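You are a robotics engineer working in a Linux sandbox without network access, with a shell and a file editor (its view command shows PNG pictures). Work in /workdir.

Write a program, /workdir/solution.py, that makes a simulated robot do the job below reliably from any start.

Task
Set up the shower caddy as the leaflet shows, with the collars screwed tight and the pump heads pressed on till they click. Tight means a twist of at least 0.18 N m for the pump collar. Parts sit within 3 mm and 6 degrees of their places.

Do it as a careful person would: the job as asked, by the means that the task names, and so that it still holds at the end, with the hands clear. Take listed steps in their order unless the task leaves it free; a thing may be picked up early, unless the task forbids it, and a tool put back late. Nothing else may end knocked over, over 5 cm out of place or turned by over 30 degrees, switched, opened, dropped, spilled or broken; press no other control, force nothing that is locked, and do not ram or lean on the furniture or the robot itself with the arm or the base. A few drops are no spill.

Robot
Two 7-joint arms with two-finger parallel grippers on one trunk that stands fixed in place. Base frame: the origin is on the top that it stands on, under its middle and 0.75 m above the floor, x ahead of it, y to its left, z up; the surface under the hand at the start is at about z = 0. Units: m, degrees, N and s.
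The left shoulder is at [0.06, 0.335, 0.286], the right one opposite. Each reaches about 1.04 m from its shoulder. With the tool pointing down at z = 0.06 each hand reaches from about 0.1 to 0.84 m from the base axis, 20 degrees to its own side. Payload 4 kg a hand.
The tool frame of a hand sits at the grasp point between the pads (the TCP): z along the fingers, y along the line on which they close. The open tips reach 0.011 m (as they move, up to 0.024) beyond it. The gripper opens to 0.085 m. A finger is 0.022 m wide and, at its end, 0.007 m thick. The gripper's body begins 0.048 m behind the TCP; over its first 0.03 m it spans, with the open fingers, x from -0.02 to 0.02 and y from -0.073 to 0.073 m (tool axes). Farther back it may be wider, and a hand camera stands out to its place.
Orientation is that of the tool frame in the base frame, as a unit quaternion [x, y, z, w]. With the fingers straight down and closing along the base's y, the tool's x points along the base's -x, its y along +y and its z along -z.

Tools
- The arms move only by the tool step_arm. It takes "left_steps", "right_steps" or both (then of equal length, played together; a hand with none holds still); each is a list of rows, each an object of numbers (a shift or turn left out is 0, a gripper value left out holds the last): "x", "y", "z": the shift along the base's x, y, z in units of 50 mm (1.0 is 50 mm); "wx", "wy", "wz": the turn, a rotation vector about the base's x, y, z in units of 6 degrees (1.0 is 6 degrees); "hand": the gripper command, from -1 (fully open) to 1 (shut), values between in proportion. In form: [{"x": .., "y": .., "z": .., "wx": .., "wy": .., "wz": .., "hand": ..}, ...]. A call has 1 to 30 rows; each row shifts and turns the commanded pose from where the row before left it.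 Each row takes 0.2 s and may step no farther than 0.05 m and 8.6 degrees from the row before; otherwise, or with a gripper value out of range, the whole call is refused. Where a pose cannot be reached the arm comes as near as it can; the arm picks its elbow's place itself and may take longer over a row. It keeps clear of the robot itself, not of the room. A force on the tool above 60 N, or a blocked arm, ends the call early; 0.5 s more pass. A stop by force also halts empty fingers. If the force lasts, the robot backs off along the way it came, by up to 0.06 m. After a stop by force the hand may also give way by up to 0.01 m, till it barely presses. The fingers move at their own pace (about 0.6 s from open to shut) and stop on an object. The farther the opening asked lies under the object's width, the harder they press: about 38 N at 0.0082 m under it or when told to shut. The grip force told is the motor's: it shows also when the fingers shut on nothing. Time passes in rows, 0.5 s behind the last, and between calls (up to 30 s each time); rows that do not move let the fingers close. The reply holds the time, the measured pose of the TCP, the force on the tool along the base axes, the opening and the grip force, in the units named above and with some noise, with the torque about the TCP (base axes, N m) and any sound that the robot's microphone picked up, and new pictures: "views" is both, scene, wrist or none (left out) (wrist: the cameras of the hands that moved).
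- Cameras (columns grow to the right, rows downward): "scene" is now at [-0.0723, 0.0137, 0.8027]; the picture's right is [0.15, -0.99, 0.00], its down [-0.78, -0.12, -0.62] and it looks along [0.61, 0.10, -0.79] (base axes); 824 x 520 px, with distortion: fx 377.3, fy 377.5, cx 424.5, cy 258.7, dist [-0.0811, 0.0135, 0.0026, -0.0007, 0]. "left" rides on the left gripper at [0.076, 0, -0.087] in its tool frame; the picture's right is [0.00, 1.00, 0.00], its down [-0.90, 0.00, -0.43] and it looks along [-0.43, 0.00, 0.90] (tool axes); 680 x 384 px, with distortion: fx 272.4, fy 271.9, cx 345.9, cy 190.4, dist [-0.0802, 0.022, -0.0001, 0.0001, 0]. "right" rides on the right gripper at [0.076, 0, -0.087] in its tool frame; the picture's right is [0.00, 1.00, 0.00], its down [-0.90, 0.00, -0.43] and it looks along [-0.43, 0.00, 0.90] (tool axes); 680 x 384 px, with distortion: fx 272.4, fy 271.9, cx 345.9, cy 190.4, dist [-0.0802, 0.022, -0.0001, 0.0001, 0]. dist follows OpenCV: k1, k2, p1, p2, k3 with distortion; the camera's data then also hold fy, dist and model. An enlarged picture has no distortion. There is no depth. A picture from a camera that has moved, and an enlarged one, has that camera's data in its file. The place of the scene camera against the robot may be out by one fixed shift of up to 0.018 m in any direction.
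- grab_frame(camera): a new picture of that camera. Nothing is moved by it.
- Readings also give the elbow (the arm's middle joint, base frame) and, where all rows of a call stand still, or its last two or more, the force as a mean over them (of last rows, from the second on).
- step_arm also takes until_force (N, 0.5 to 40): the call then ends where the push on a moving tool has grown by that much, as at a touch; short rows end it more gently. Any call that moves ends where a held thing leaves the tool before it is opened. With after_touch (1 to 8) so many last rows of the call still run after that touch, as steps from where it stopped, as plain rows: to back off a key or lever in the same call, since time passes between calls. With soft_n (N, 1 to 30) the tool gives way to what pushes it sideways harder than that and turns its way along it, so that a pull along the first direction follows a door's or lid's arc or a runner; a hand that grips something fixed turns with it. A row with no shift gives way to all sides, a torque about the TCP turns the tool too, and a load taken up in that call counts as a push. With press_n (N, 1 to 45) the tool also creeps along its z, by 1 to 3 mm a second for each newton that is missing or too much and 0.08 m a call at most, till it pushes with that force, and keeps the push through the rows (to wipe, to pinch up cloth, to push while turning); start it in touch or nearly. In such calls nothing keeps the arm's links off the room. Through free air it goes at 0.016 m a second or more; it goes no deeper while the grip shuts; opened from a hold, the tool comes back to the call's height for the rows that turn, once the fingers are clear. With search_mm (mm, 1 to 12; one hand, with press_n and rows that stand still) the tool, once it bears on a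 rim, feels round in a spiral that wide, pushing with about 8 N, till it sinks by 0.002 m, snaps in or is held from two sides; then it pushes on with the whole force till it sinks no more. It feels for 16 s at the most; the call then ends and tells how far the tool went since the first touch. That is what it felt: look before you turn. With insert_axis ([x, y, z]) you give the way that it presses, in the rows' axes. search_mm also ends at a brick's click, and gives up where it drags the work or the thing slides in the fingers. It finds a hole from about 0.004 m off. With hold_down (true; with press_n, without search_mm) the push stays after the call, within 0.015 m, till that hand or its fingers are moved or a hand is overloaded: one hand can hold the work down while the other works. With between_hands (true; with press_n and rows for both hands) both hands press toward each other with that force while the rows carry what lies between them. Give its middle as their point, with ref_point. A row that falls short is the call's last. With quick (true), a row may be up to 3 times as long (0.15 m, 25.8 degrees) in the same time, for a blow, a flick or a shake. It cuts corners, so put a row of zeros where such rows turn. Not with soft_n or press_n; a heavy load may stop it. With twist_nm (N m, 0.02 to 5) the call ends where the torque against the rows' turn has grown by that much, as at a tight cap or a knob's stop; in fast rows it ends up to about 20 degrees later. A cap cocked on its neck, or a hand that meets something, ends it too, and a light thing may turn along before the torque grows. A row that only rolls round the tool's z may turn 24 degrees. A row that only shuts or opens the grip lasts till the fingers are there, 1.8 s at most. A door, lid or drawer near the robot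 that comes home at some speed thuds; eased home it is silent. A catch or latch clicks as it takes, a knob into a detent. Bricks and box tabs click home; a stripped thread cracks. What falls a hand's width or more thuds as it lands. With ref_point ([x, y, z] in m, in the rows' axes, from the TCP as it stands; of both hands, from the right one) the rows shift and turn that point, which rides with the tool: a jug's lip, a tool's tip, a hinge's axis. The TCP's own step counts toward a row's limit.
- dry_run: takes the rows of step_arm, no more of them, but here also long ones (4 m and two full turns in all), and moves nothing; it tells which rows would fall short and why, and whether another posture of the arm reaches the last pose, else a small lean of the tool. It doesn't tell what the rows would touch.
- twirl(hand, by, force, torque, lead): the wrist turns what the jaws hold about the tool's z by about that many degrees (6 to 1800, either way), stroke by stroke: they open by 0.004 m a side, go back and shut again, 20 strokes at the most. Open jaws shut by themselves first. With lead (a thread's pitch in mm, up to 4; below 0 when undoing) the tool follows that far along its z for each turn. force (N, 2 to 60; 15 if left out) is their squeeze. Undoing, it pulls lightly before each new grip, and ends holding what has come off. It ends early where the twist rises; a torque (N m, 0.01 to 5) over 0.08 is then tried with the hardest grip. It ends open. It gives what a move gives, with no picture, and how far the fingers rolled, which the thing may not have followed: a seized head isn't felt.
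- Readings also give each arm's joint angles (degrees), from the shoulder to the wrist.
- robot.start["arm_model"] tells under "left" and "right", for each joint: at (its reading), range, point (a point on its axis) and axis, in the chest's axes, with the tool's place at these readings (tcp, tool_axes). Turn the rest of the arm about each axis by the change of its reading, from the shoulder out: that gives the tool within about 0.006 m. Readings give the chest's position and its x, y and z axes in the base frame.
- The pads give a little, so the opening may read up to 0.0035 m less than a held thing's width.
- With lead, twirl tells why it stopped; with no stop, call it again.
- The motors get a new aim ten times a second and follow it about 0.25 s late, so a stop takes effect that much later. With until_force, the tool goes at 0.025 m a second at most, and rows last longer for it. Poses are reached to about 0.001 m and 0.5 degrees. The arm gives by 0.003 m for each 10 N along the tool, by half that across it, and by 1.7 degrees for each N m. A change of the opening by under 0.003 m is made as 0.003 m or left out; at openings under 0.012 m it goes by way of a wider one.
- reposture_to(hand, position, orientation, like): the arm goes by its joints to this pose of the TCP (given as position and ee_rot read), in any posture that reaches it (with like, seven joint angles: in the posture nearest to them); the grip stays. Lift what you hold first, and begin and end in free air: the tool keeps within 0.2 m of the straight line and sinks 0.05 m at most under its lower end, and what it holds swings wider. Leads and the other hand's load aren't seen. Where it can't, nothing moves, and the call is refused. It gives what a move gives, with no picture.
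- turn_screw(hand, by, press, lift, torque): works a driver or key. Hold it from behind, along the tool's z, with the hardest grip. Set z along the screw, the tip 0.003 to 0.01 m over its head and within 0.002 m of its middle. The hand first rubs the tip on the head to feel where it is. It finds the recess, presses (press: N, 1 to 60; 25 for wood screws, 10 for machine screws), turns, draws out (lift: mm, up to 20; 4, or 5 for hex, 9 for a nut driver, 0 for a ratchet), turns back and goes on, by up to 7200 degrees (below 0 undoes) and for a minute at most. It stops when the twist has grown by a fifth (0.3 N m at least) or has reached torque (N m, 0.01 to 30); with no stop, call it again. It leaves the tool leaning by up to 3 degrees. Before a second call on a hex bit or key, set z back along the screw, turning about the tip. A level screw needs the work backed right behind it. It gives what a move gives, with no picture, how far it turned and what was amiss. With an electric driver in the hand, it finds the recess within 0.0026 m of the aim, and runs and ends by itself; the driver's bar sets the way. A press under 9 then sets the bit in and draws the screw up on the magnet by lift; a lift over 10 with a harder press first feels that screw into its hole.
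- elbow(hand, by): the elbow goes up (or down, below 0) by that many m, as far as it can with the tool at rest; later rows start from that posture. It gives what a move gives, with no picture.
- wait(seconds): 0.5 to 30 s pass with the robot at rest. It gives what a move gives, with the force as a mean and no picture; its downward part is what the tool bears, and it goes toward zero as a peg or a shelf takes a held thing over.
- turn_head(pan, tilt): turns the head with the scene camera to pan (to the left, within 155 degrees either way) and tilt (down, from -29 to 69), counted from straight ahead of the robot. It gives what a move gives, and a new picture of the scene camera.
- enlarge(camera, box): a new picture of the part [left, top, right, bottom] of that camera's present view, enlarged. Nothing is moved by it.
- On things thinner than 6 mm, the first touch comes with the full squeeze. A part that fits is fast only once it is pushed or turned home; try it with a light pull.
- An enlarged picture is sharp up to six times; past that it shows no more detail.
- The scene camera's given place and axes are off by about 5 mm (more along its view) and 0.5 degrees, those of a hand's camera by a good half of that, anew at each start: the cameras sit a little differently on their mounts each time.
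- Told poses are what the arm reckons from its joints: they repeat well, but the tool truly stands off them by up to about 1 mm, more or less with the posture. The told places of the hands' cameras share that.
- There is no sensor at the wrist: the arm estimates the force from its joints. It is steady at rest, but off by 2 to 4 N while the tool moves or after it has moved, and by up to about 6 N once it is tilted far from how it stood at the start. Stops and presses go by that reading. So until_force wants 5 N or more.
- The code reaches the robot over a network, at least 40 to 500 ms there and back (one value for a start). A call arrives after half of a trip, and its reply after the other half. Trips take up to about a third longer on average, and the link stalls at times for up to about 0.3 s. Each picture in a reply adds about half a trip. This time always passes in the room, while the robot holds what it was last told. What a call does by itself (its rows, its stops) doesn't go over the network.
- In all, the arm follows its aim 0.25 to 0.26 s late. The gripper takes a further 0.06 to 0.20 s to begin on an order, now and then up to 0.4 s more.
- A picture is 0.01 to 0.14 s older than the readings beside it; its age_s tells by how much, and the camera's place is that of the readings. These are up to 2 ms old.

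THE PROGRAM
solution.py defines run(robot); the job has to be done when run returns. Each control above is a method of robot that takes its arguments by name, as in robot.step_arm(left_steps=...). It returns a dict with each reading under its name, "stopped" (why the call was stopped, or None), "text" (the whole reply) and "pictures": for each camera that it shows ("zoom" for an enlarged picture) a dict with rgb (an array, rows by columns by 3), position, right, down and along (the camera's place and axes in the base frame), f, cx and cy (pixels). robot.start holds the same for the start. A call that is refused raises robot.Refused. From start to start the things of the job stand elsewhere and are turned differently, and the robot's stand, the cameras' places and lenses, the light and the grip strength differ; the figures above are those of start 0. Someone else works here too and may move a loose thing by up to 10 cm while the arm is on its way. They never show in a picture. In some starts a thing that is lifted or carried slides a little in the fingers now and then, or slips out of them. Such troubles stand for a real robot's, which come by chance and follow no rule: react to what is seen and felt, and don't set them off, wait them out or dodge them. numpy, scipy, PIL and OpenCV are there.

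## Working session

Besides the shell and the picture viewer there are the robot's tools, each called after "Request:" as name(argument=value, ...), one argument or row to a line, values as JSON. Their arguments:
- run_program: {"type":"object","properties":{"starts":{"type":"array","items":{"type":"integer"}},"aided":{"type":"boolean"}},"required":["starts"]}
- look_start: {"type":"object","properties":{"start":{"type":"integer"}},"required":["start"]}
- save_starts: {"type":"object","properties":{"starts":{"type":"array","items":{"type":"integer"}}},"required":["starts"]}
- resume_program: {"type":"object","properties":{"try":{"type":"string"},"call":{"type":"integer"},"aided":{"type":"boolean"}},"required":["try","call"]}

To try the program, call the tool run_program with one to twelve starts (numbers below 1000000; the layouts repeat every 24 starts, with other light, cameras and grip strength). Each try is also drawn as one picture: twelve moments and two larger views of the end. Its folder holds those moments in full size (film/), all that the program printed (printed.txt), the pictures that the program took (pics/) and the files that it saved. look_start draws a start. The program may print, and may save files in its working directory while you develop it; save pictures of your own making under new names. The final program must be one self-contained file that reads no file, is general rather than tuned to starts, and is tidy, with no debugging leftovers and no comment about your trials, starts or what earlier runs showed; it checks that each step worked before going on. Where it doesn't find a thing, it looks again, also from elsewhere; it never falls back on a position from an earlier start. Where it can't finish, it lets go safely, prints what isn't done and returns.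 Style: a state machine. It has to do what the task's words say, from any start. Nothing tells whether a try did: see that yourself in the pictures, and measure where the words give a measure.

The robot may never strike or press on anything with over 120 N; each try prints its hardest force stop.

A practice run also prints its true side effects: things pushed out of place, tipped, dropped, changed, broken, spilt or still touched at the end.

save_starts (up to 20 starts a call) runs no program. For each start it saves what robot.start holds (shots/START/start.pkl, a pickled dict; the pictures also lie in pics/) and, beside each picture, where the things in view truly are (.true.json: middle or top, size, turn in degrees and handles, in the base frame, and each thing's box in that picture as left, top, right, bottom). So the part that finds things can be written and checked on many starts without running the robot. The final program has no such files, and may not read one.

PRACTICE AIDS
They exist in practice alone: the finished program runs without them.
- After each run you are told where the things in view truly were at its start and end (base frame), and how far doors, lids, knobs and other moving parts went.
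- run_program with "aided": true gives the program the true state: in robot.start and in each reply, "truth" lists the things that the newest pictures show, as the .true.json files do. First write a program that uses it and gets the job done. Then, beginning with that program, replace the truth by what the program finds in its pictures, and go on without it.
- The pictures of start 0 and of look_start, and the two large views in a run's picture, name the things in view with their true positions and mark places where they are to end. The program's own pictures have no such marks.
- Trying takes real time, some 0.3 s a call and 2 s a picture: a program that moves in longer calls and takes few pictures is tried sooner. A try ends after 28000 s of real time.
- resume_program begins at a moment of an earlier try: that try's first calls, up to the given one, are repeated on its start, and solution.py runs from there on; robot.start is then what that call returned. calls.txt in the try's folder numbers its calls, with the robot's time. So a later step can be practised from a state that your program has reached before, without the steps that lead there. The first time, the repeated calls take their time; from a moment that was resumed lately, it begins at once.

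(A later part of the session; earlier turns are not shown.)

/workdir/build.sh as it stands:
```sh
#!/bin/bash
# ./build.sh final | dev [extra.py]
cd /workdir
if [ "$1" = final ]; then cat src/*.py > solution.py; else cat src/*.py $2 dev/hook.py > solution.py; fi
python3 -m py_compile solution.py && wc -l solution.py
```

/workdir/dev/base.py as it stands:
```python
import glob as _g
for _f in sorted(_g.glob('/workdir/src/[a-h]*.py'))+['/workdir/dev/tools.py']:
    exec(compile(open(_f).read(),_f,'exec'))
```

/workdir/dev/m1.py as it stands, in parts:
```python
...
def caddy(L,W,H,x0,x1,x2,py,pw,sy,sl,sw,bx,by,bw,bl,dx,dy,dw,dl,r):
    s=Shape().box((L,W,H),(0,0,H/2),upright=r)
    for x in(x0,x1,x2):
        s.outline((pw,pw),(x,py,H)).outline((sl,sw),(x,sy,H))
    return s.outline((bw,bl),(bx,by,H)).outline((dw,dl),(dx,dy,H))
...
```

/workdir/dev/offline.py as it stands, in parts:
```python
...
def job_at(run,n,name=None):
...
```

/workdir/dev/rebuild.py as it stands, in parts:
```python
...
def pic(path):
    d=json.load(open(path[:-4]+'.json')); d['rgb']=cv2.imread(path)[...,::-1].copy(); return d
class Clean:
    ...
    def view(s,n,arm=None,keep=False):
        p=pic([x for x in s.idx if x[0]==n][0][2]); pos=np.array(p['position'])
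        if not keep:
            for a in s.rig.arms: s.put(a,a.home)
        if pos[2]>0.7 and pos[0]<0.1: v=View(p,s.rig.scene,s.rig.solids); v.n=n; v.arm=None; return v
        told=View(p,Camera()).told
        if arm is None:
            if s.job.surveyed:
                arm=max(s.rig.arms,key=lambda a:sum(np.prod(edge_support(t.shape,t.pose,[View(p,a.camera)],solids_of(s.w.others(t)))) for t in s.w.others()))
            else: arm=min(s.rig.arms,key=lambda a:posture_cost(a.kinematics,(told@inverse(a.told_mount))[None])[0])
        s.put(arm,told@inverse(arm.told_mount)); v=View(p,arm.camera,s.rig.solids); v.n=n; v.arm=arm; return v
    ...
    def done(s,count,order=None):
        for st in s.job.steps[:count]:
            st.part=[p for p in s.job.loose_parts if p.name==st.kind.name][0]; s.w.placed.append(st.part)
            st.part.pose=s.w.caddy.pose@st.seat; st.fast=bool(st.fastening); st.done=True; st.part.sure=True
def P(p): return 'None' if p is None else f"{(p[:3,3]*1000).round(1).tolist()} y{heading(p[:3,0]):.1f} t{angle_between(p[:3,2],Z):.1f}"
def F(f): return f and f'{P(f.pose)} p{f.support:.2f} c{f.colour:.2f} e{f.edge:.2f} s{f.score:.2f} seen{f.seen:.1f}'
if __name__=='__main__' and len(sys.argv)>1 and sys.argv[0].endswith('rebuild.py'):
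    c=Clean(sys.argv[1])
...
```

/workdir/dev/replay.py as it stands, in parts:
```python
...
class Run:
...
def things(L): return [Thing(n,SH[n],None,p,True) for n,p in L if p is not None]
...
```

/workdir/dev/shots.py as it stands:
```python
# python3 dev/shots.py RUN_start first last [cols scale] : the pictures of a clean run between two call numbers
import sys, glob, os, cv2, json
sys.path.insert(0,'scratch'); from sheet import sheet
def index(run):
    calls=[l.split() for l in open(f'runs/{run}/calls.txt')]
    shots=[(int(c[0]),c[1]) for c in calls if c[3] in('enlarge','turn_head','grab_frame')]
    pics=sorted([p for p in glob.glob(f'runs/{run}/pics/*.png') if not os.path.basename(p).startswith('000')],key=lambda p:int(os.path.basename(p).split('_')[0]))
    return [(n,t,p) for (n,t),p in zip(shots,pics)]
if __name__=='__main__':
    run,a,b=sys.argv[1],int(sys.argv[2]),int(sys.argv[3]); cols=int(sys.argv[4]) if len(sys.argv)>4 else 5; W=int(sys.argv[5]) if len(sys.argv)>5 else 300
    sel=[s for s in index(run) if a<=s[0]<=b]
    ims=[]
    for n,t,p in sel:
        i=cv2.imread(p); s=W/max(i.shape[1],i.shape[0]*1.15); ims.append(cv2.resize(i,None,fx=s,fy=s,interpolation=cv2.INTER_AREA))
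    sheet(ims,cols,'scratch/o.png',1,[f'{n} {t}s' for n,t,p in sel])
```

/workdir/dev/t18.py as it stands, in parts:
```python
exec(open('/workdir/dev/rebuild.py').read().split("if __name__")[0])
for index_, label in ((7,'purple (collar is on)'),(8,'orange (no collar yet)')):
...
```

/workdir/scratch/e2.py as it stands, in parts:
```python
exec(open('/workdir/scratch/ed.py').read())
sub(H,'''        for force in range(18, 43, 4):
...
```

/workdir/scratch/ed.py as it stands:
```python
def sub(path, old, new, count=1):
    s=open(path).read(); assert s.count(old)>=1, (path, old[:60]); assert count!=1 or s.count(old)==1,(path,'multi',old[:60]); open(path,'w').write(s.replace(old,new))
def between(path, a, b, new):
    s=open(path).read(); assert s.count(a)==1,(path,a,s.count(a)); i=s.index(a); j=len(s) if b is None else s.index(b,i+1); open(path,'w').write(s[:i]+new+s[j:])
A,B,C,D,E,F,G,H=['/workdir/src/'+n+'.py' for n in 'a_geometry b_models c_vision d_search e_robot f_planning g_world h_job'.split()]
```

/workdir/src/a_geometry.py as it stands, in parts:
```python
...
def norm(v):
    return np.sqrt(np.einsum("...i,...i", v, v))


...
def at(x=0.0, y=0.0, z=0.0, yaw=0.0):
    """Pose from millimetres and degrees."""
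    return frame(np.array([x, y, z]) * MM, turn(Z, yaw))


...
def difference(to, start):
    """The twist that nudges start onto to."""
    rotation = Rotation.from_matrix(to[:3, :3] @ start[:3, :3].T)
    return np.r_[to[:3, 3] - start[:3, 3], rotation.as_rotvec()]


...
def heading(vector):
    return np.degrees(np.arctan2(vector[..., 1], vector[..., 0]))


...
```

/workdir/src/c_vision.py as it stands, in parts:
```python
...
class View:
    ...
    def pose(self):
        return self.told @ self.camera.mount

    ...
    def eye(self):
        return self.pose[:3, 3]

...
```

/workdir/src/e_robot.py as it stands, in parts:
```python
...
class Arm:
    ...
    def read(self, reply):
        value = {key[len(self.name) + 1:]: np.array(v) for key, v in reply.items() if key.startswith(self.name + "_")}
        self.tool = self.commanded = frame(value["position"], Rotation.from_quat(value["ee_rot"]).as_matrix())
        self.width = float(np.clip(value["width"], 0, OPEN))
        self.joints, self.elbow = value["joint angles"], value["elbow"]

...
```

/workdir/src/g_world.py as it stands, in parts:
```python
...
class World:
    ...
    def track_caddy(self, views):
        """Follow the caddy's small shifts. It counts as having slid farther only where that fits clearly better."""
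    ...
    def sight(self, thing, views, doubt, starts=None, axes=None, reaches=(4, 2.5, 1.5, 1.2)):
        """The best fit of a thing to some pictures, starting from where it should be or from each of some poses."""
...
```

View /workdir/scratch/o.png

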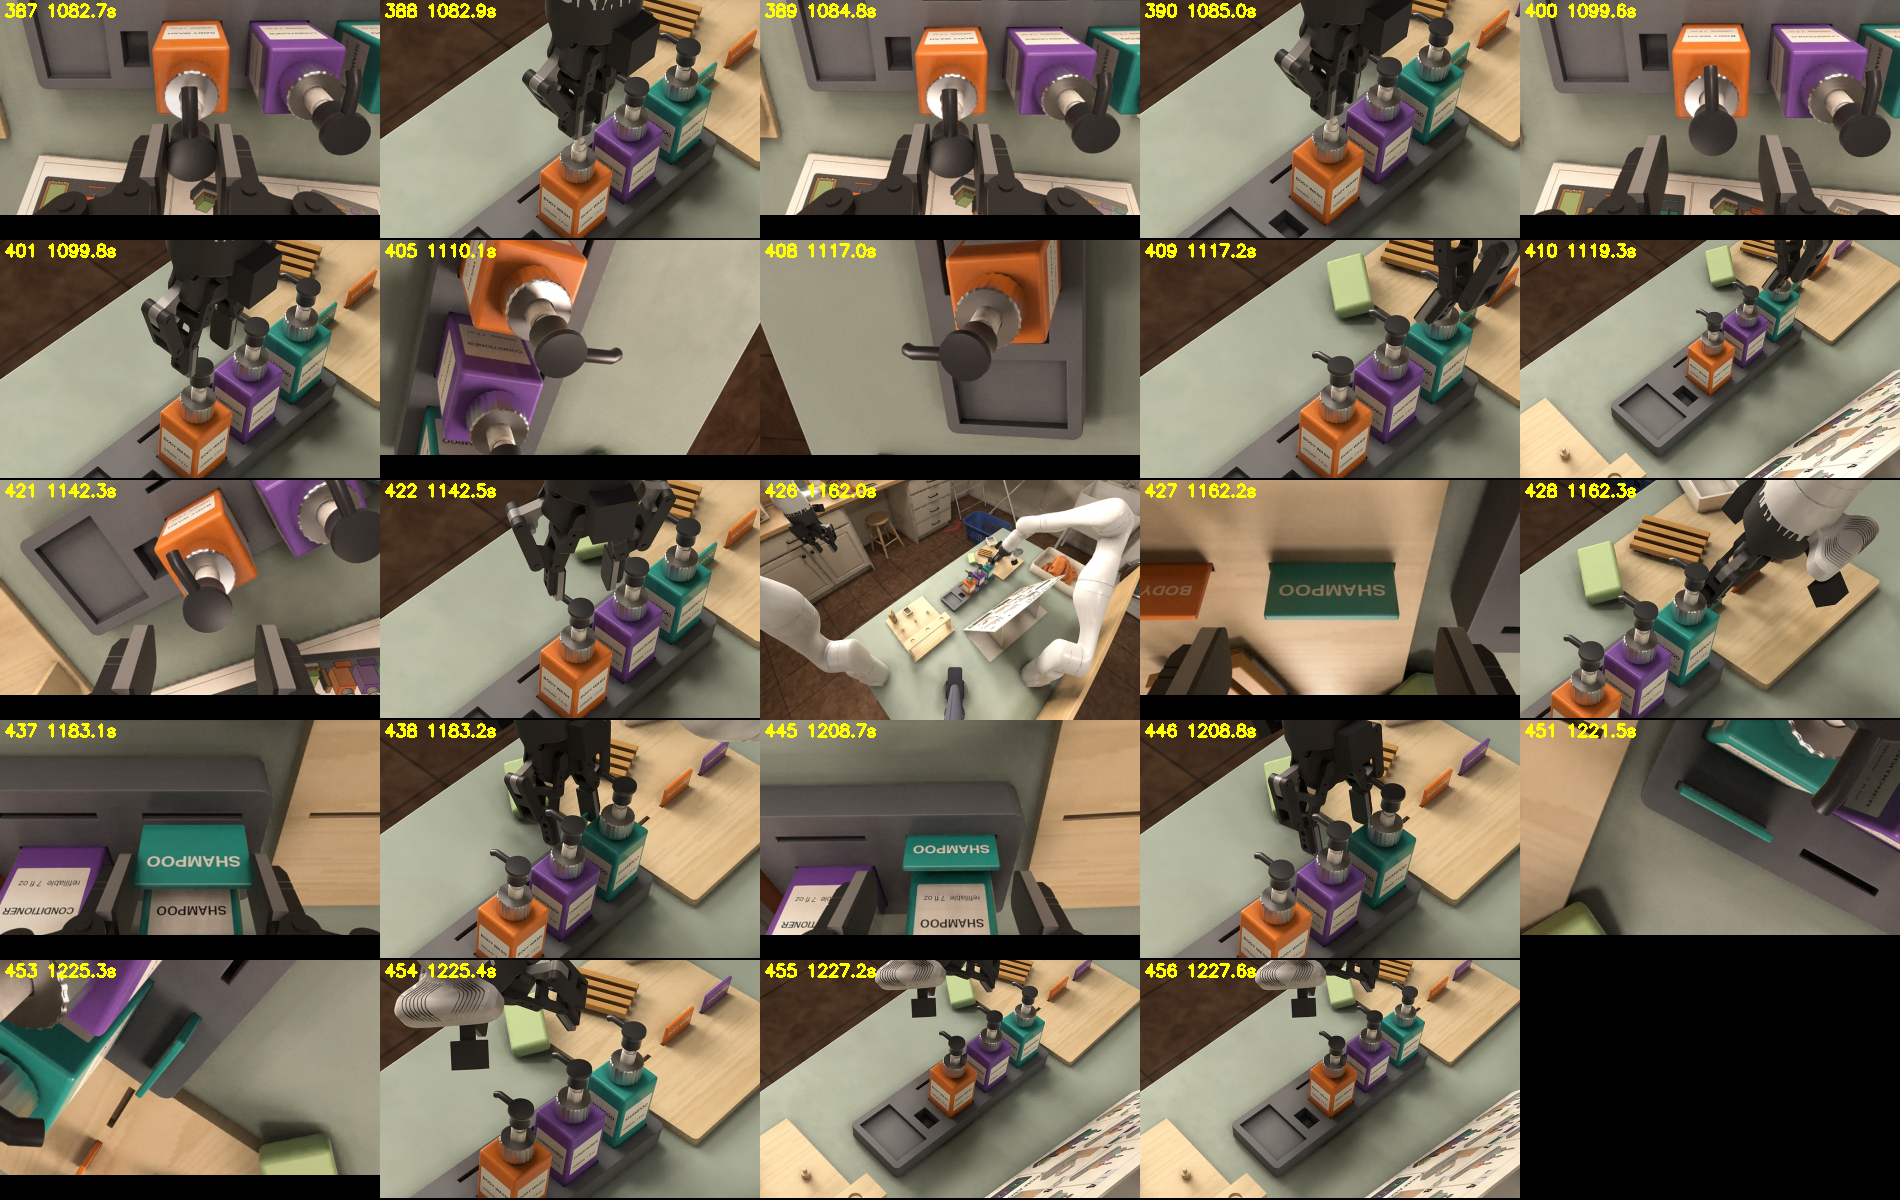

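```bash
cd /workdir && python3 dev/shots.py 057_start163 457 530 5 380; grep -n "def track_caddy" -A32 solution.py; grep -n "def review" -A22 solution.py;  grep -n "def seen_seat" -A14 solution.py; grep -n "def refit" -A22 solution.py
```

```text
2196:    def track_caddy(self, views):
2197-        """Follow the caddy's small shifts. It counts as having slid farther only where that fits clearly better."""
2198-        caddy, doubt = self.caddy, (1.5, 1.5, 0.5, 0.1, 0.1, 0.5)
2199-        near = self.sight(caddy, views, doubt)
2200-        if near.seen < 0.18 or near.support < 0.3:  # the hand and its load may hide nearly all of it
2201-            views = [*views, self.rig.glance(dome(caddy.middle, 0.19))]
2202-            near = self.sight(caddy, views, doubt)
2203-        far = self.sight(caddy, views, (5, 5, 0.5, 0.1, 0.1, 2), [near.pose @ at(x) for x in (-18, -12, -6, 6, 12, 18)])
2204-        finding = far if far.support > near.support + 0.08 else near
2205-        if finding.support < 0.3 and finding.seen > 0.03:
2206-            self.relocate_caddy()
2207-            raise Setback("the caddy is not where it was")
2208-        self.move_caddy(levelled(finding.pose, 0))
2209-
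2210-    def relocate_caddy(self):
2211-        """Find the caddy anew, with all that it holds."""
2212-        self.views, riders = [], [self.caddy, *self.placed]
2213-        self.unknown = Solids(frame(self.caddy.middle), (0.27, 0.27, 0.16), [True])
2214-        try:
2215-            for slants in ((3, 12, 22), (22, 33), (22, 33)):
2216-                self.look(self.caddy.middle, 0.27, 0.45, slants, ignore=riders)
2217-        finally:
2218-            self.unknown = Solids()
2219-        finding = find(self.caddy, self.views, self.others(*riders), self.table, 4)
2220-        if finding is None or finding.support < 0.2:
2221-            raise Setback("the caddy is not to be seen")
2222-        self.move_caddy(levelled(finding.pose, 0))
2223-
2224-    def note(self, part, finding):
2225-        plausible = finding is not None and finding.plausible
2226-        part.pose = finding.pose if plausible else None
2227-        part.sure = plausible and (finding.support * min(finding.seen / 0.85, 1)
2228-                                   > (SURE if finding.score > part.shape.chance_score else 0.6))
2190:    def review(self):
2191-        """Start afresh with the scene camera's pictures of the caddy and the boards, the arms out of the way."""
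2192-        self.park_both()
2193-        self.views = [self.rig.glance(dome(thing.middle, 0.19)) for thing in self.fixtures[:3]]
2194-        self.track_caddy(self.views)
2195-
2196-    def track_caddy(self, views):
2197-        """Follow the caddy's small shifts. It counts as having slid farther only where that fits clearly better."""
2198-        caddy, doubt = self.caddy, (1.5, 1.5, 0.5, 0.1, 0.1, 0.5)
2199-        near = self.sight(caddy, views, doubt)
2200-        if near.seen < 0.18 or near.support < 0.3:  # the hand and its load may hide nearly all of it
2201-            views = [*views, self.rig.glance(dome(caddy.middle, 0.19))]
2202-            near = self.sight(caddy, views, doubt)
2203-        far = self.sight(caddy, views, (5, 5, 0.5, 0.1, 0.1, 2), [near.pose @ at(x) for x in (-18, -12, -6, 6, 12, 18)])
2204-        finding = far if far.support > near.support + 0.08 else near
2205-        if finding.support < 0.3 and finding.seen > 0.03:
2206-            self.relocate_caddy()
2207-            raise Setback("the caddy is not where it was")
2208-        self.move_caddy(levelled(finding.pose, 0))
2209-
2210-    def relocate_caddy(self):
2211-        """Find the caddy anew, with all that it holds."""
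2212-        self.views, riders = [], [self.caddy, *self.placed]
2697:    def seen_seat(self, views):
2698-        """The seat as some pictures show it: over the part that has to be met, or midway to it for a free part."""
2699-        step, world = self.step, self.world
2700-        world.track_caddy(views)
2701-        if not step.guide:
2702-            return self.seat
2703-        guide = world.sight(step.guide.part, views, (1, 1, 0.3, 0.1, 0.1, 0.5))
2704-        if guide.seen > 0.3 and guide.colour < -0.2 and not guide.fits:
2705-            raise Mishap("the part that it goes on is not in its place")
2706-        return shifted(self.seat, (guide.pose - step.guide.part.pose)[:3, 3] * (1, 1, 0) / (2 if step.free else 1))
2707-
2708-    def align(self):
2709-        arm, step, part, world = self.move.arm, self.step, self.part, self.world
2710-        symmetry = inverse(raised(self.seat, step.drop)) @ self.move.goal
2711-        for wary in (self.fumbles > 0, False, False):
```

View /workdir/scratch/o.png

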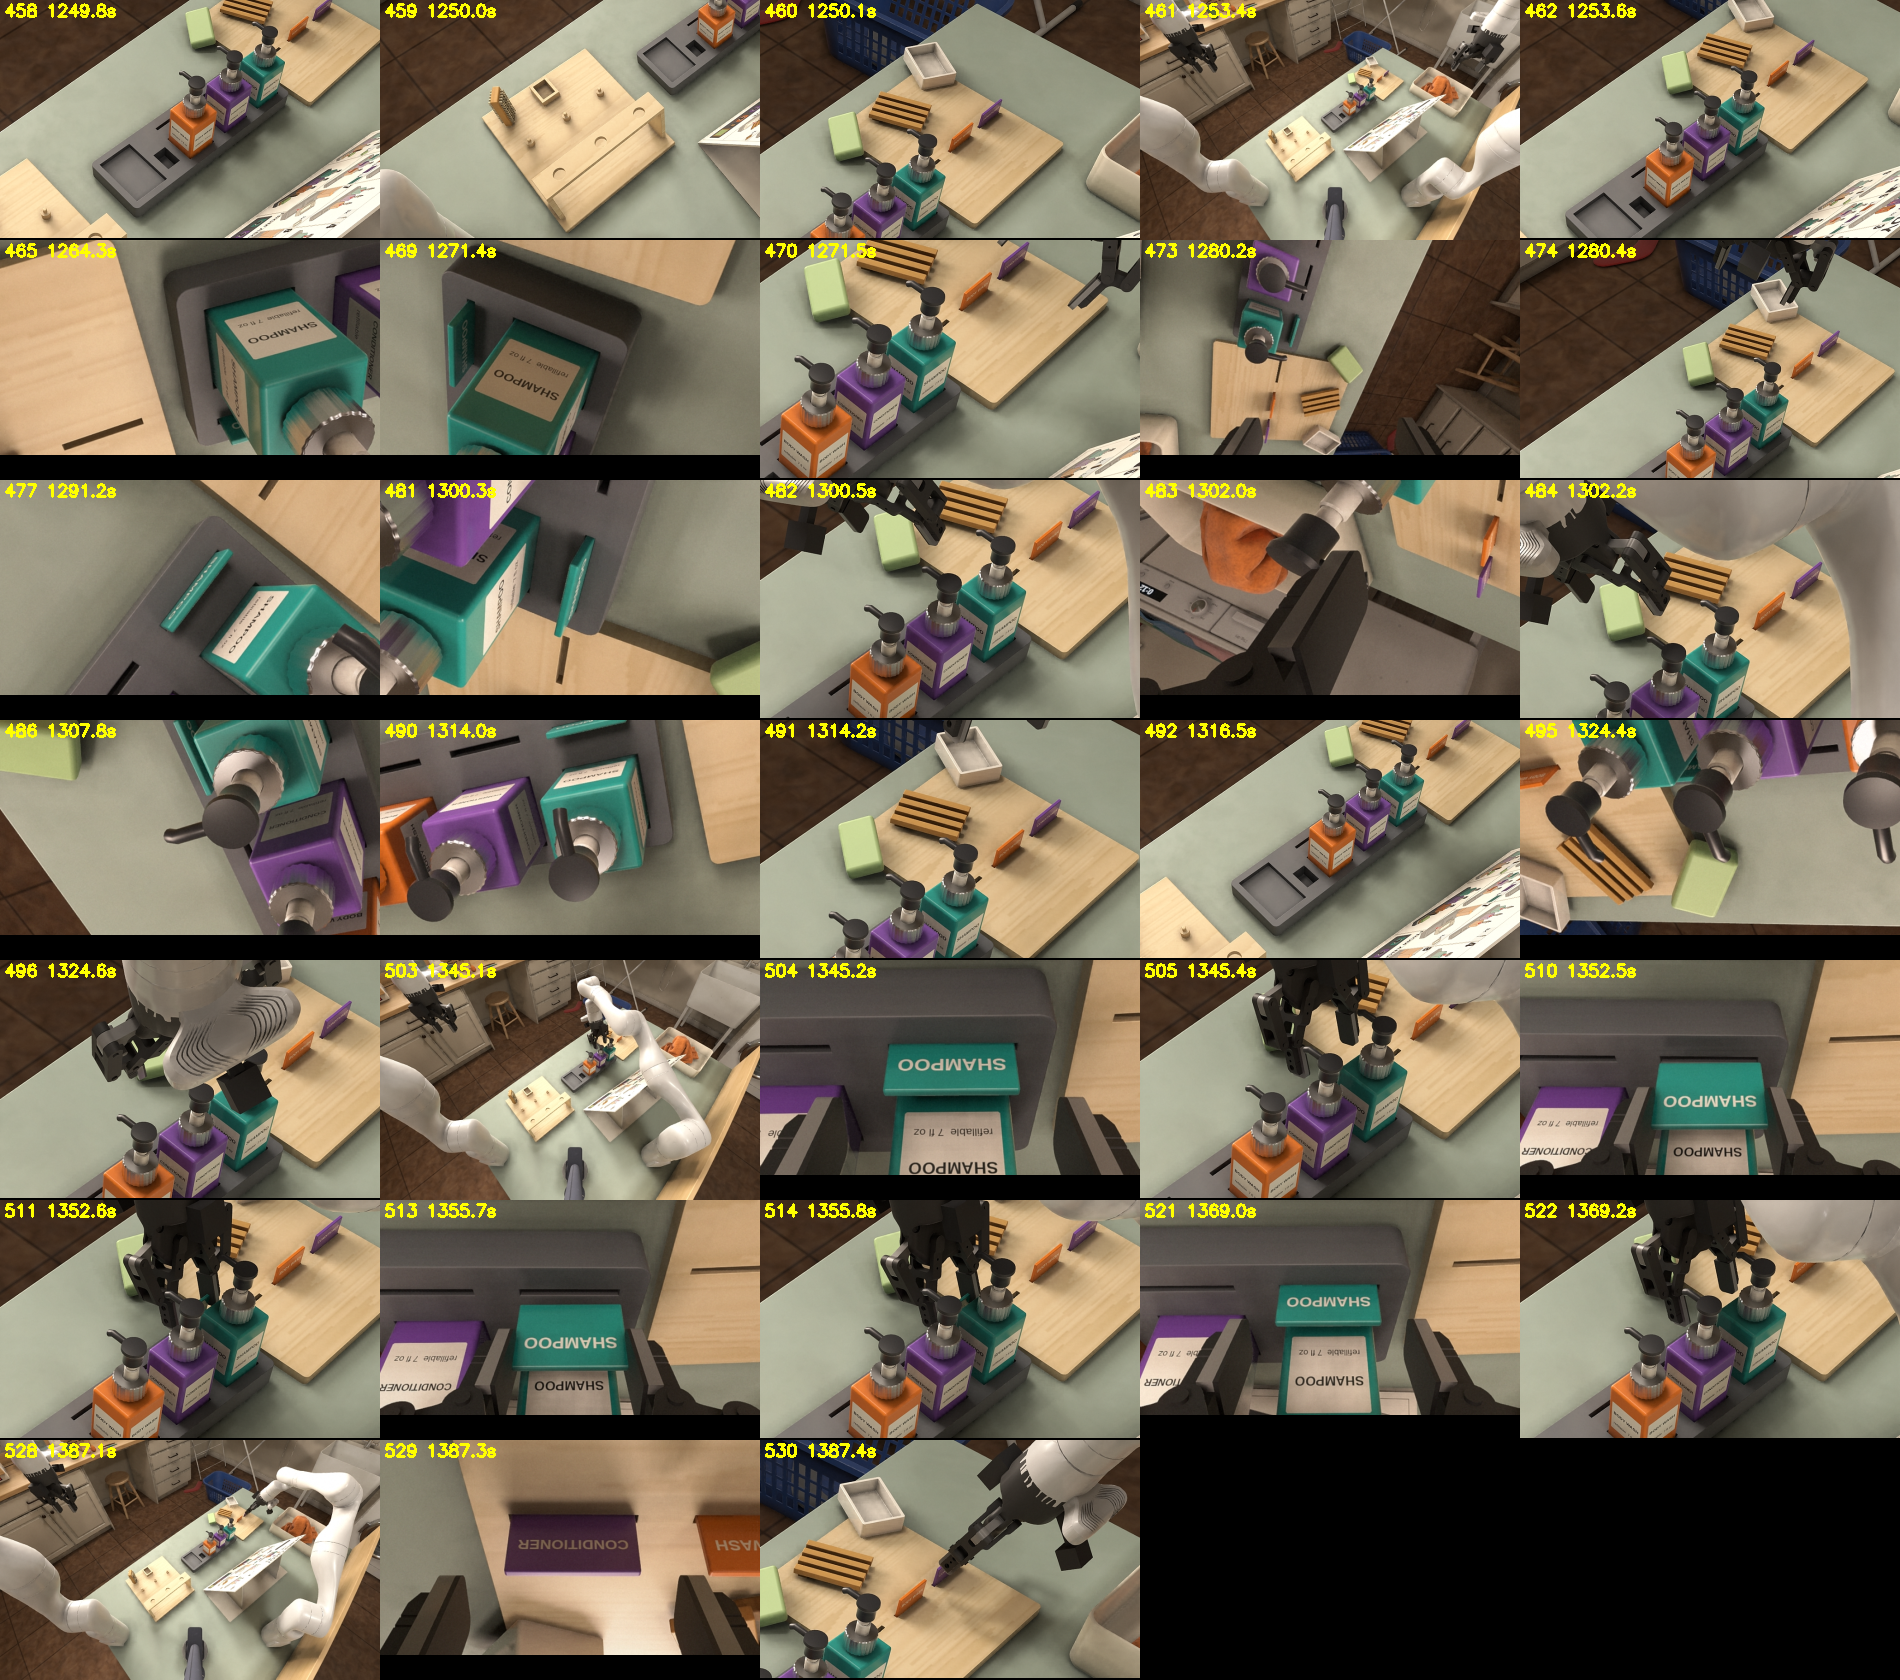

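```bash
cd /workdir && cat > dev/t19.py <<'EOF'
exec(open('/workdir/dev/rebuild.py').read().split("if __name__")[0])
c=Clean('057_start163'); job,w=c.job,c.w
print('survey',P(w.caddy.pose))
for cam in c.cams: d=difference(cam.mount,np.eye(4)); print(' mount',(d[:3]*1000).round(1),np.degrees(d[3:]).round(2))
c.done(11)
def views(ns):
    out=[]
    for n in ns:
        p=pic([x for x in c.idx if x[0]==n][0][2]); scene=p['position'][2]>0.7
        out.append(c.view(n,keep=scene and n not in (458,459,460)))
    return out
def wide(vs):
    st=[w.caddy.pose@at(x,y,yaw=a) for x in (-4,0,4) for y in (-8,-4,0,4,8) for a in (-2,0,2)]
    return w.sight(w.caddy,vs,(5,5,0.5,0.1,0.1,2),st)
def track(ns,extra=None):
    vs=views(ns); c.rig.glance=lambda p:(print('   glance'),c.view(extra,keep=True))[1]
    near=w.sight(w.caddy,vs,(1.5,1.5,0.5,0.1,0.1,0.5)); f=wide(vs)
    try: w.track_caddy(vs)
    except Exception as e: print('   ',repr(e))
    print(ns,'near',F(near),'\n      ->',P(w.caddy.pose),'| wide',F(f))
track([320]); track([356]); track([387]); job.steps[11].part=p=[p for p in job.loose_parts if p.name=='head'][0]; w.placed.append(p); p.pose=w.caddy.pose@job.steps[11].seat; job.steps[11].fast=True
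track([405,408,410]); track([437])
st=job.steps[12]; st.part=p=[p for p in job.loose_parts if p.name=='teal plate'][0]; w.placed.append(p); p.pose=w.caddy.pose@st.seat
print('445 wide',F(wide(views([445]))))
track([451,453,455],456); track([458,459,460]); track([486,490,492]); track([510]); track([513]); print('521 wide',F(wide(views([521])))); track([543]); track([571]); track([684,687,691])
EOF
time python3 dev/t19.py
```

```text
survey [519.4, -74.2, -0.1] y134.4 t0.0
 mount [5.8 3.8 0.4] [-0.34 -0.39 -0.36]
 mount [ 2.3 -1.5  5. ] [-0.05  0.23 -0.27]
 mount [ 3.4 -2.6 -3.8] [ 0.03 -0.14 -0.01]
[320] near [519.5, -75.1, 0.1] y134.4 t0.0 p0.75 c-0.17 e0.52 s0.11 seen0.2 
      -> [519.5, -75.1, 0.0] y134.4 t0.0 | wide [519.4, -75.2, 0.1] y134.4 t0.0 p0.76 c0.16 e0.39 s0.17 seen0.2
[356] near [519.2, -75.1, -0.4] y134.2 t0.0 p0.69 c0.30 e0.38 s0.28 seen0.4 
      -> [519.2, -75.1, 0.0] y134.2 t0.0 | wide [519.6, -74.6, -0.3] y134.6 t0.0 p0.71 c0.12 e0.39 s0.25 seen0.4
[387] near [519.5, -74.5, -0.4] y134.5 t0.1 p0.79 c0.25 e0.50 s0.46 seen0.6 
      -> [519.5, -74.5, 0.0] y134.5 t0.0 | wide [519.5, -74.5, -0.4] y134.4 t0.0 p0.80 c0.32 e0.51 s0.47 seen0.6
[405, 408, 410] near [519.4, -73.9, -0.4] y134.6 t0.1 p0.73 c0.03 e0.62 s0.96 seen2.7 
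      -> [519.4, -73.9, 0.0] y134.6 t0.0 | wide [519.4, -73.9, -0.4] y134.6 t0.1 p0.73 c0.10 e0.55 s0.81 seen2.7
[437] near [520.0, -74.4, 0.0] y134.4 t0.0 p0.60 c-0.23 e0.50 s0.20 seen0.6 
      -> [520.0, -74.4, 0.0] y134.4 t0.0 | wide [520.1, -74.4, 0.0] y134.4 t0.0 p0.60 c-0.33 e0.44 s0.13 seen0.6
445 wide [514.9, -79.3, 0.2] y132.2 t0.0 p0.72 c0.06 e0.48 s0.18 seen0.5
   glance
[451, 453, 455] near [519.9, -73.9, -0.3] y134.7 t0.1 p0.29 c-0.21 e0.39 s0.35 seen2.0 
      -> [520.0, -73.9, 0.0] y134.7 t0.0 | wide [514.0, -78.4, 0.2] y131.9 t0.1 p0.71 c0.08 e0.57 s0.72 seen2.0
[458, 459, 460] near [518.2, -74.7, -0.6] y134.1 t0.1 p0.39 c-0.04 e0.49 s0.80 seen2.8 
      -> [518.2, -74.7, 0.0] y134.1 t0.0 | wide [514.6, -78.5, -0.4] y131.8 t0.1 p0.76 c-0.05 e0.53 s0.78 seen2.8
[486, 490, 492] near [517.1, -75.6, -0.3] y133.5 t0.0 p0.36 c0.10 e0.48 s0.67 seen2.2 
      -> [517.5, -77.8, 0.0] y132.4 t0.0 | wide [514.0, -78.9, 0.4] y131.8 t0.1 p0.69 c0.19 e0.48 s0.79 seen2.2
[510] near [515.4, -78.7, 0.3] y131.7 t0.0 p0.58 c0.06 e0.40 s0.15 seen0.4 
      -> [515.4, -78.7, 0.0] y131.7 t0.0 | wide [515.3, -78.8, 0.1] y131.6 t0.0 p0.59 c0.04 e0.51 s0.21 seen0.4
[513] near [515.3, -79.0, 0.6] y132.0 t0.0 p0.60 c0.08 e0.42 s0.20 seen0.5 
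      -> [515.3, -79.0, 0.0] y132.0 t0.0 | wide [515.8, -77.8, 1.6] y132.1 t0.1 p0.61 c0.04 e0.48 s0.24 seen0.5
521 wide [515.4, -78.9, 0.3] y131.9 t0.0 p0.70 c0.02 e0.43 s0.22 seen0.5
[543] near [516.8, -78.8, 1.3] y132.2 t0.1 p0.60 c0.01 e0.51 s0.39 seen0.7 
      -> [516.8, -78.8, 0.0] y132.2 t0.0 | wide [517.5, -78.6, 1.8] y132.1 t0.1 p0.62 c0.07 e0.43 s0.32 seen0.7
[571] near [516.7, -78.2, 0.9] y131.9 t0.0 p0.50 c0.19 e0.42 s0.44 seen0.8 
      -> [516.7, -78.2, 0.0] y131.9 t0.0 | wide [514.5, -79.2, -0.4] y132.0 t0.0 p0.53 c0.07 e0.35 s0.36 seen0.8
[684, 687, 691] near [514.4, -78.9, -0.2] y131.8 t0.0 p0.42 c-0.16 e0.42 s0.85 seen3.8 
      -> [514.4, -78.9, 0.0] y131.8 t0.0 | wide [514.4, -78.9, -0.2] y131.8 t0.0 p0.42 c-0.09 e0.45 s1.01 seen3.8
real	1m21.941s
user	1m21.338s
sys	0m0.456s
```

```bash
cd /workdir && python3 - <<'EOF'
exec(open('scratch/ed.py').read())
sub(G,"""        far = self.sight(caddy, views, (5, 5, 0.5, 0.1, 0.1, 2), [near.pose @ at(x) for x in (-18, -12, -6, 6, 12, 18)])
""","""        slides = [at(x) for x in (-18, -12, -6, 6, 12, 18)]
        if near.support < 0.55:
            slides += [at(y=y, yaw=yaw) for y in range(-10, 11, 4) for yaw in (-2.5, 0, 2.5)]
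        far = self.sight(caddy, views, (5, 5, 0.5, 0.1, 0.1, 2), [near.pose @ slide for slide in slides])
""")
EOF
./build.sh final; python3 dev/unused.py
sed -i 's/; f=wide(vs)/; f=None/' dev/t19.py; time python3 dev/t19.py | grep -v mount; nproc; ls runs/*/rec.pkl | tail -30; for d in runs/034_* runs/031_*; do echo $d $(ls $d/pics 2>/dev/null | wc -l); done; sed -n 1,40p dev/t13.py
```

```text
3009 solution.py
unused: []
long []
survey [519.4, -74.2, -0.1] y134.4 t0.0
[320] near [519.5, -75.1, 0.1] y134.4 t0.0 p0.75 c0.46 e0.38 s0.25 seen0.2 
      -> [519.5, -75.1, 0.0] y134.4 t0.0 | wide None
[356] near [519.2, -75.1, -0.4] y134.2 t0.0 p0.69 c0.10 e0.36 s0.23 seen0.4 
      -> [519.2, -75.1, 0.0] y134.2 t0.0 | wide None
[387] near [519.5, -74.5, -0.4] y134.5 t0.1 p0.79 c0.25 e0.50 s0.45 seen0.6 
      -> [519.5, -74.5, 0.0] y134.5 t0.0 | wide None
[405, 408, 410] near [519.4, -73.9, -0.4] y134.6 t0.1 p0.73 c0.01 e0.56 s0.84 seen2.7 
      -> [519.4, -73.9, 0.0] y134.6 t0.0 | wide None
[437] near [520.0, -74.4, 0.0] y134.4 t0.0 p0.60 c-0.05 e0.52 s0.25 seen0.6 
      -> [520.0, -74.4, 0.0] y134.4 t0.0 | wide None
445 wide [514.9, -79.3, 0.2] y132.2 t0.0 p0.72 c0.13 e0.39 s0.19 seen0.5
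   glance
[451, 453, 455] near [519.9, -73.9, -0.3] y134.7 t0.1 p0.29 c-0.15 e0.43 s0.38 seen2.0 
      -> [514.2, -78.5, 0.0] y131.8 t0.0 | wide None
[458, 459, 460] near [514.5, -78.5, -0.4] y131.8 t0.1 p0.78 c-0.02 e0.56 s0.90 seen2.9 
      -> [514.5, -78.5, 0.0] y131.8 t0.0 | wide None
[486, 490, 492] near [514.0, -78.9, 0.3] y131.8 t0.1 p0.73 c0.15 e0.57 s0.87 seen2.3 
      -> [514.0, -78.9, 0.0] y131.8 t0.0 | wide None
[510] near [515.1, -79.1, 0.1] y131.8 t0.0 p0.60 c0.16 e0.47 s0.26 seen0.5 
      -> [515.1, -79.1, 0.0] y131.8 t0.0 | wide None
[513] near [514.9, -79.4, 0.2] y131.7 t0.0 p0.61 c-0.08 e0.41 s0.17 seen0.5 
      -> [514.9, -79.4, 0.0] y131.7 t0.0 | wide None
521 wide [515.2, -79.1, 0.1] y131.7 t0.0 p0.71 c0.10 e0.50 s0.26 seen0.5
[543] near [514.6, -79.6, -0.0] y131.8 t0.0 p0.59 c-0.02 e0.53 s0.44 seen0.8 
      -> [514.6, -79.6, 0.0] y131.8 t0.0 | wide None
[571] near [514.3, -79.3, -0.4] y131.9 t0.0 p0.49 c0.19 e0.44 s0.47 seen0.8 
      -> [514.3, -79.3, 0.0] y131.9 t0.0 | wide None
[684, 687, 691] near [514.3, -79.0, -0.2] y131.8 t0.0 p0.43 c-0.06 e0.44 s1.00 seen4.1 
      -> [514.3, -79.0, 0.0] y131.8 t0.0 | wide None
2
runs/030_start78/rec.pkl
runs/030_start83/rec.pkl
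runs/030_start86/rec.pkl
runs/030_start87/rec.pkl
runs/031_start100/rec.pkl
runs/031_start88/rec.pkl
runs/031_start91/rec.pkl
runs/031_start92/rec.pkl
runs/031_start93/rec.pkl
runs/031_start94/rec.pkl
runs/031_start98/rec.pkl
runs/033_start33/rec.pkl
runs/033_start57/rec.pkl
runs/034_start100/rec.pkl
runs/034_start101/rec.pkl
runs/034_start102/rec.pkl
runs/034_start103/rec.pkl
runs/034_start104/rec.pkl
runs/034_start105/rec.pkl
runs/034_start81/rec.pkl
runs/035_start103/rec.pkl
runs/036_start81/rec.pkl
runs/040_start124/rec.pkl
runs/041_start125/rec.pkl
runs/043_start125/rec.pkl
runs/044_start123/rec.pkl
runs/046_start131/rec.pkl
runs/049_start144/rec.pkl
runs/050_start144/rec.pkl
runs/051_start144/rec.pkl
runs/034_start100 320
runs/034_start101 344
runs/034_start102 324
runs/034_start103 786
runs/034_start104 316
runs/034_start105 358
runs/034_start81 356
runs/031_start100 392
runs/031_start88 336
runs/031_start91 352
runs/031_start92 316
runs/031_start93 364
runs/031_start94 308
runs/031_start98 320
import sys; sys.argv=['x']+sys.argv[1:]
exec(open('/workdir/dev/rebuild.py').read())
c=Clean('045_start128'); w=c.w; job=c.job
print(P(w.caddy.pose))
for n,arm,done in ((63,1,0),(71,1,1),(85,0,1),(95,0,1)):
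    if done and not w.placed: c.done(1)
    h=c.view(n,job.rig.arms[arm]); s=c.view(n+1,keep=True)
    b=[p for p in w.parts if p.name==('teal bottle' if n<80 else 'purple bottle')][0]; b.pose=raised(w.caddy.pose@job.steps[n>80].seat,0.031*(n!=71))
    for name,v in (('hand',[h]),('scene',[s]),('both',[h,s])):
        near=w.sight(w.caddy,v,(1.5,1.5,0.5,0.1,0.1,0.5)); far=w.sight(w.caddy,v,(5,5,0.5,0.1,0.1,2),[near.pose@at(x) for x in (-18,-12,-6,6,12,18)])
        print(n,name,P(near.pose),f'p{near.support:.2f} seen {near.seen:.3f} | far',P(far.pose),f'p{far.support:.2f}')
real	0m21.352s
user	0m21.130s
sys	0m0.220s
```

View /workdir/runs/057_start163/film.png

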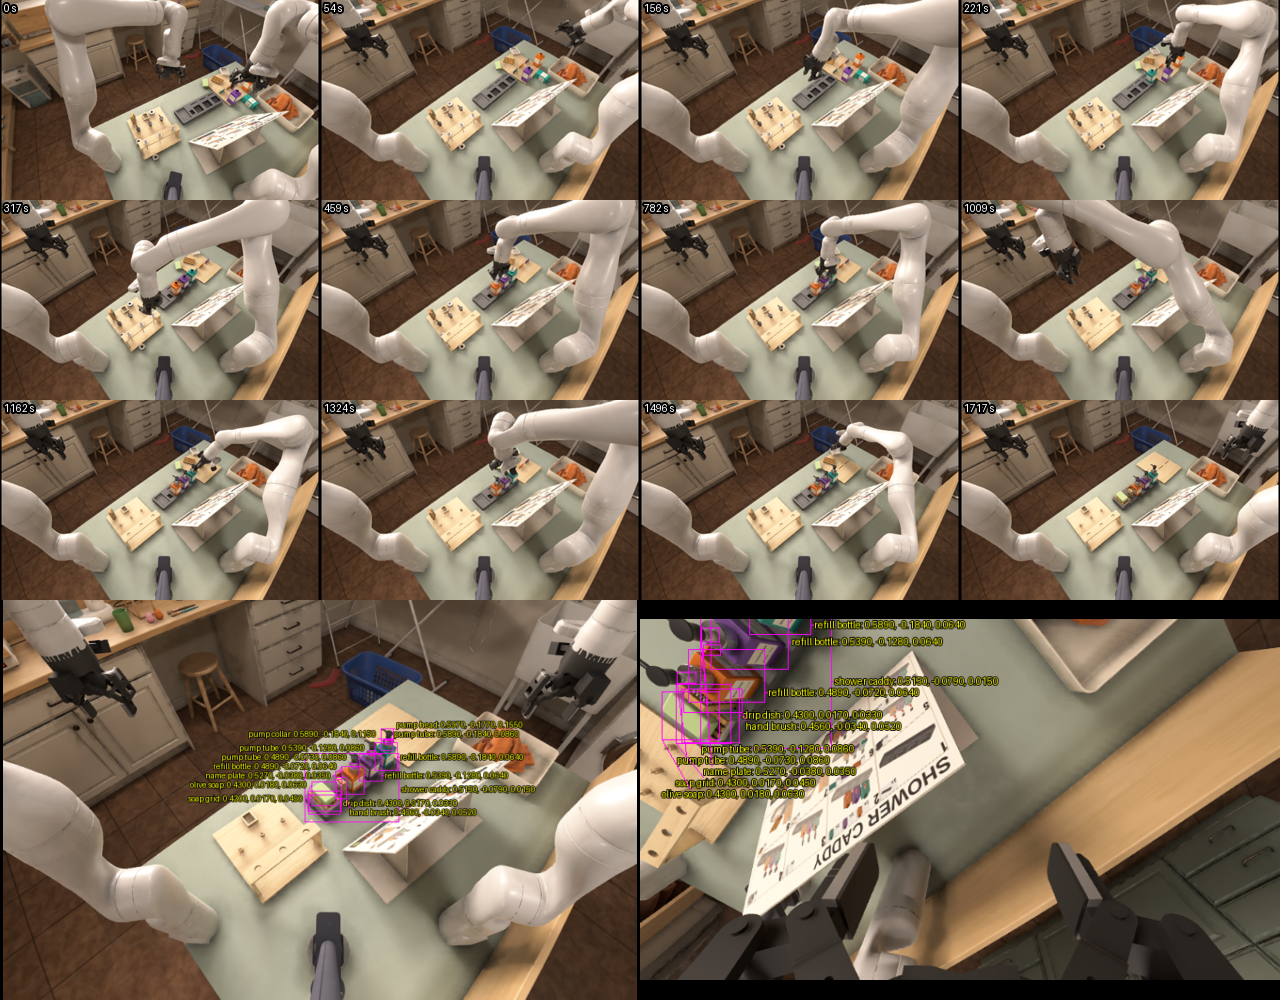

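```bash
cd /workdir && cat dev/offline.py; cat dev/replay.py | head -30
```

```text
exec(open('/workdir/dev/replay.py').read().split("if __name__")[0])
class FR:
    Refused=KeyError
    def __init__(s,start): s.start=start
def job_at(run,n,name=None):
    r=[r for r in run.R if r[0]=='state' and r[1]<=n and name in (None,r[2])][-1]
    job=Job(FR(run.R[0][1])); w=job.world; d=r[7]
    for t,(_,p) in zip(w.fixtures+w.parts,r[3]): t.pose=p
    for t,s,l in zip(w.parts,d['sure'],d.get('last',[None]*19)): t.sure,t.last=s,l
    for st,(i,fast,done) in zip(job.steps,d['steps']):
        st.part=None if i is None else w.parts[i]; st.fast,st.done=fast,done
        if st.part: w.placed.append(st.part)
    for c,(m,t) in zip([job.rig.scene]+[a.camera for a in job.rig.arms],d['mounts']): c.mount[:]=m; c.table=t
    for a,(tool,j,wd),(i,hold,hw) in zip(job.rig.arms,r[4],d['loads']):
        a.tool,a.joints,a.width=tool,j,wd; a.elbow=a.kinematics.elbows(tool); a.load=None if i is None else w.parts[i]; a.hold,a.held_width=hold,hw
    w.tray.shape=tray_shape(); w.unknown=Solids(); w.table=Table.__new__(Table); w.table.sides=r[5]
    job.step=job.steps[r[6]]; job.surveyed=True
    return job
exec(open('/workdir/dev/base.py').read())
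import time,os
KINDS=make_kinds()
SH={k:v.shape for k,v in KINDS.items()}; SH.update(caddy=caddy_shape(),rack=rack_shape(),tray=tray_shape(),leaflet=leaflet_shape(),tub=tub_shape())
class Run:
    def __init__(s,name):
        s.dir=glob.glob(f'/workdir/runs/{name}*')[0] if not os.path.isdir('/workdir/runs/'+name) else '/workdir/runs/'+name
        s.R=pickle.load(open(s.dir+'/rec.pkl','rb')); s.V={r[1]:r for r in s.R if r[0]=='view'}; s.cams={}
        s.files=sorted((p for p in glob.glob(s.dir+'/pics/*.png') if not os.path.basename(p).startswith('000')),key=lambda p:int(os.path.basename(p).split('_')[0]))
    def view(s,n):
        r=s.V[n]; f=s.files[sorted(s.V).index(n)]
        cam=s.cams.setdefault(r[8],Camera(r[6],r[7],r[10] if len(r)>10 else 0))
        if r[7] is not None: cam.table=r[7]
        v=View({**r[2],'rgb':cv2.imread(f)[...,::-1]},cam,Solids(r[3],r[4],r[5])); v.n=n; v.truth=r[9]
        if cam.table is None: cam.table=[q[7] for q in s.V.values() if q[8]==r[8]][-1]
        return v
    def sights(s,n): return [r for r in s.R if r[0]=='sight' and r[1]==n]
    def state(s,n): return [r for r in s.R if r[0]=='state' and r[1]<=n][-1]
def things(L): return [Thing(n,SH[n],None,p,True) for n,p in L if p is not None]
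def overlay(run,n):
    v=run.view(n); im=v.rgb[...,::-1].copy()
    for r in run.sights(n): draw(v,[(SH[r[2]],r[4])],solids_of(things(r[5])),im=im)
    return im
def show(ims,labels,cols=3,w=520):
    sheet([cv2.resize(i,None,fx=min(w/i.shape[1],w*0.72/i.shape[0]),fy=min(w/i.shape[1],w*0.72/i.shape[0]),interpolation=cv2.INTER_AREA) for i in ims],cols,'/workdir/scratch/o.png',1,labels)
if __name__=='__main__' and 'replay' in sys.argv[0]:
    ims=[];lab=[]
    for a in sys.argv[1:]:
        if '_' in a: run=Run(a)
        else: ims.append(overlay(run,int(a))); lab.append(a)
```

```bash
cd /workdir && cat > dev/t20.py <<'EOF'
import os; os.environ['OMP_NUM_THREADS']='1'
exec(open('/workdir/dev/offline.py').read())
rng=np.random.default_rng(1)
for name in sys.argv[1:]:
    run=Run(name); seen=set(); n=low=changed=0; res=[]
    job=job_at(run,200); w=job.world
    for r in run.R:
        if r[0]!='sight' or r[2]!='caddy' or r[6][0][0]!=1.5 or tuple(r[8]) in seen: continue
        seen.add(tuple(r[8])); views=[run.view(i) for i in r[8]]; oth=things(r[5]); w.others=lambda *a: oth
        def both(pose):
            w.caddy.pose=pose
            near=w.sight(w.caddy,views,(1.5,1.5,0.5,0.1,0.1,0.5)); out=[]
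            xs=[at(x) for x in (-18,-12,-6,6,12,18)]; ys=[at(y=y,yaw=a) for y in range(-10,11,4) for a in (-2.5,0,2.5)]
            for sl in (xs,xs+ys*int(near.support<0.55)):
                far=w.sight(w.caddy,views,(5,5,0.5,0.1,0.1,2),[near.pose@s for s in sl]); out.append(far if far.support>near.support+0.08 else near)
            return near,out
        w.caddy.pose=r[3]; near=w.sight(w.caddy,views,(1.5,1.5,0.5,0.1,0.1,0.5)); n+=1
        if near.seen<0.18: continue
        if near.support<0.55:
            low+=1; near,(old,new)=both(r[3])
            if norm((old.pose-new.pose)[:3,3])>0.0003:
                changed+=1; t=[t for t in views[0].truth if 'caddy' in t['name']]
                f=lambda x:f"{(x.pose[:2,3]*1000).round(1)} y{heading(x.pose[:3,0]):.1f} p{x.support:.2f}"
                print('  ',name,r[8],f'seen {near.seen:.2f} old',f(old),'new',f(new),'true',t and (t[0]['centre'],t[0].get('yaw')))
        if n%3==0:
            _,(old,new)=both(r[4]@at(rng.uniform(-3,3),rng.choice([-1,1])*rng.uniform(4,9),yaw=rng.uniform(-2.5,2.5)))
            res.append([round(1000*norm((x.pose-r[4])[:2,3]),1) for x in (old,new)])
    print(name,'tracks',n,'low',low,'changed',changed,'shoved: error old/new',np.array(res).tolist(),flush=True)
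EOF
(timeout 400 python3 dev/t20.py 034_start100 034_start101 034_start102 034_start104 031_start88 > scratch/a.txt 2>&1 &  timeout 400 python3 dev/t20.py 031_start91 031_start92 031_start93 031_start94 031_start98 > scratch/b.txt 2>&1; wait); cat scratch/a.txt scratch/b.txt
```

```text
034_start100 tracks 23 low 1 changed 0 shoved: error old/new [[0.8, 0.8], [6.4, 0.1], [0.8, 0.8], [2.5, 0.0], [0.3, 0.3], [0.1, 0.1], [13.7, 0.0]]
034_start101 tracks 23 low 0 changed 0 shoved: error old/new [[4.5, 0.0], [5.3, 0.1], [4.8, 0.0], [0.1, 0.0], [4.9, 3.4], [8.2, 0.1], [17.7, 0.1]]
034_start102 tracks 23 low 0 changed 0 shoved: error old/new [[4.6, 0.1], [1.8, 0.1], [10.5, 0.1], [0.1, 0.1], [1.1, 0.0], [8.9, 0.0], [6.7, 0.0]]
034_start104 tracks 24 low 0 changed 0 shoved: error old/new [[3.8, 0.0], [4.7, 0.0], [8.5, 0.0], [0.9, 0.9], [0.0, 0.0], [0.0, 0.0], [0.1, 0.1]]
031_start88 tracks 23 low 0 changed 0 shoved: error old/new [[4.7, 0.0], [5.1, 0.1], [0.3, 0.3], [2.9, 2.9], [6.1, 0.0], [3.9, 0.0], [6.1, 0.0]]
031_start91 tracks 26 low 0 changed 0 shoved: error old/new [[5.1, 0.0], [5.3, 0.0], [4.6, 2.1], [5.0, 0.0], [0.2, 0.2], [0.1, 0.1], [13.0, 0.1], [6.6, 0.1]]
031_start92 tracks 23 low 0 changed 0 shoved: error old/new [[4.4, 0.0], [5.2, 0.0], [8.5, 0.0], [0.4, 0.4], [0.0, 0.0], [8.3, 0.0], [7.3, 0.0]]
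031_start93 tracks 26 low 2 changed 0 shoved: error old/new [[3.4, 0.1], [11.1, 0.0], [0.2, 0.2], [4.3, 0.0], [6.2, 0.1], [1.9, 0.3], [0.4, 0.4], [8.9, 0.0]]
031_start94 tracks 22 low 0 changed 0 shoved: error old/new [[5.1, 0.0], [5.8, 0.1], [11.1, 0.3], [0.0, 0.0], [0.2, 0.2], [7.4, 0.1], [8.5, 0.1]]
031_start98 tracks 23 low 0 changed 0 shoved: error old/new [[5.7, 0.2], [4.4, 0.0], [11.9, 0.0], [1.7, 1.7], [3.9, 2.5], [5.0, 0.1], [5.6, 0.1]]
```

```bash
cd /workdir && ./build.sh final && cp solution.py scratch/final_v6.py
```

```text
3009 solution.py
```

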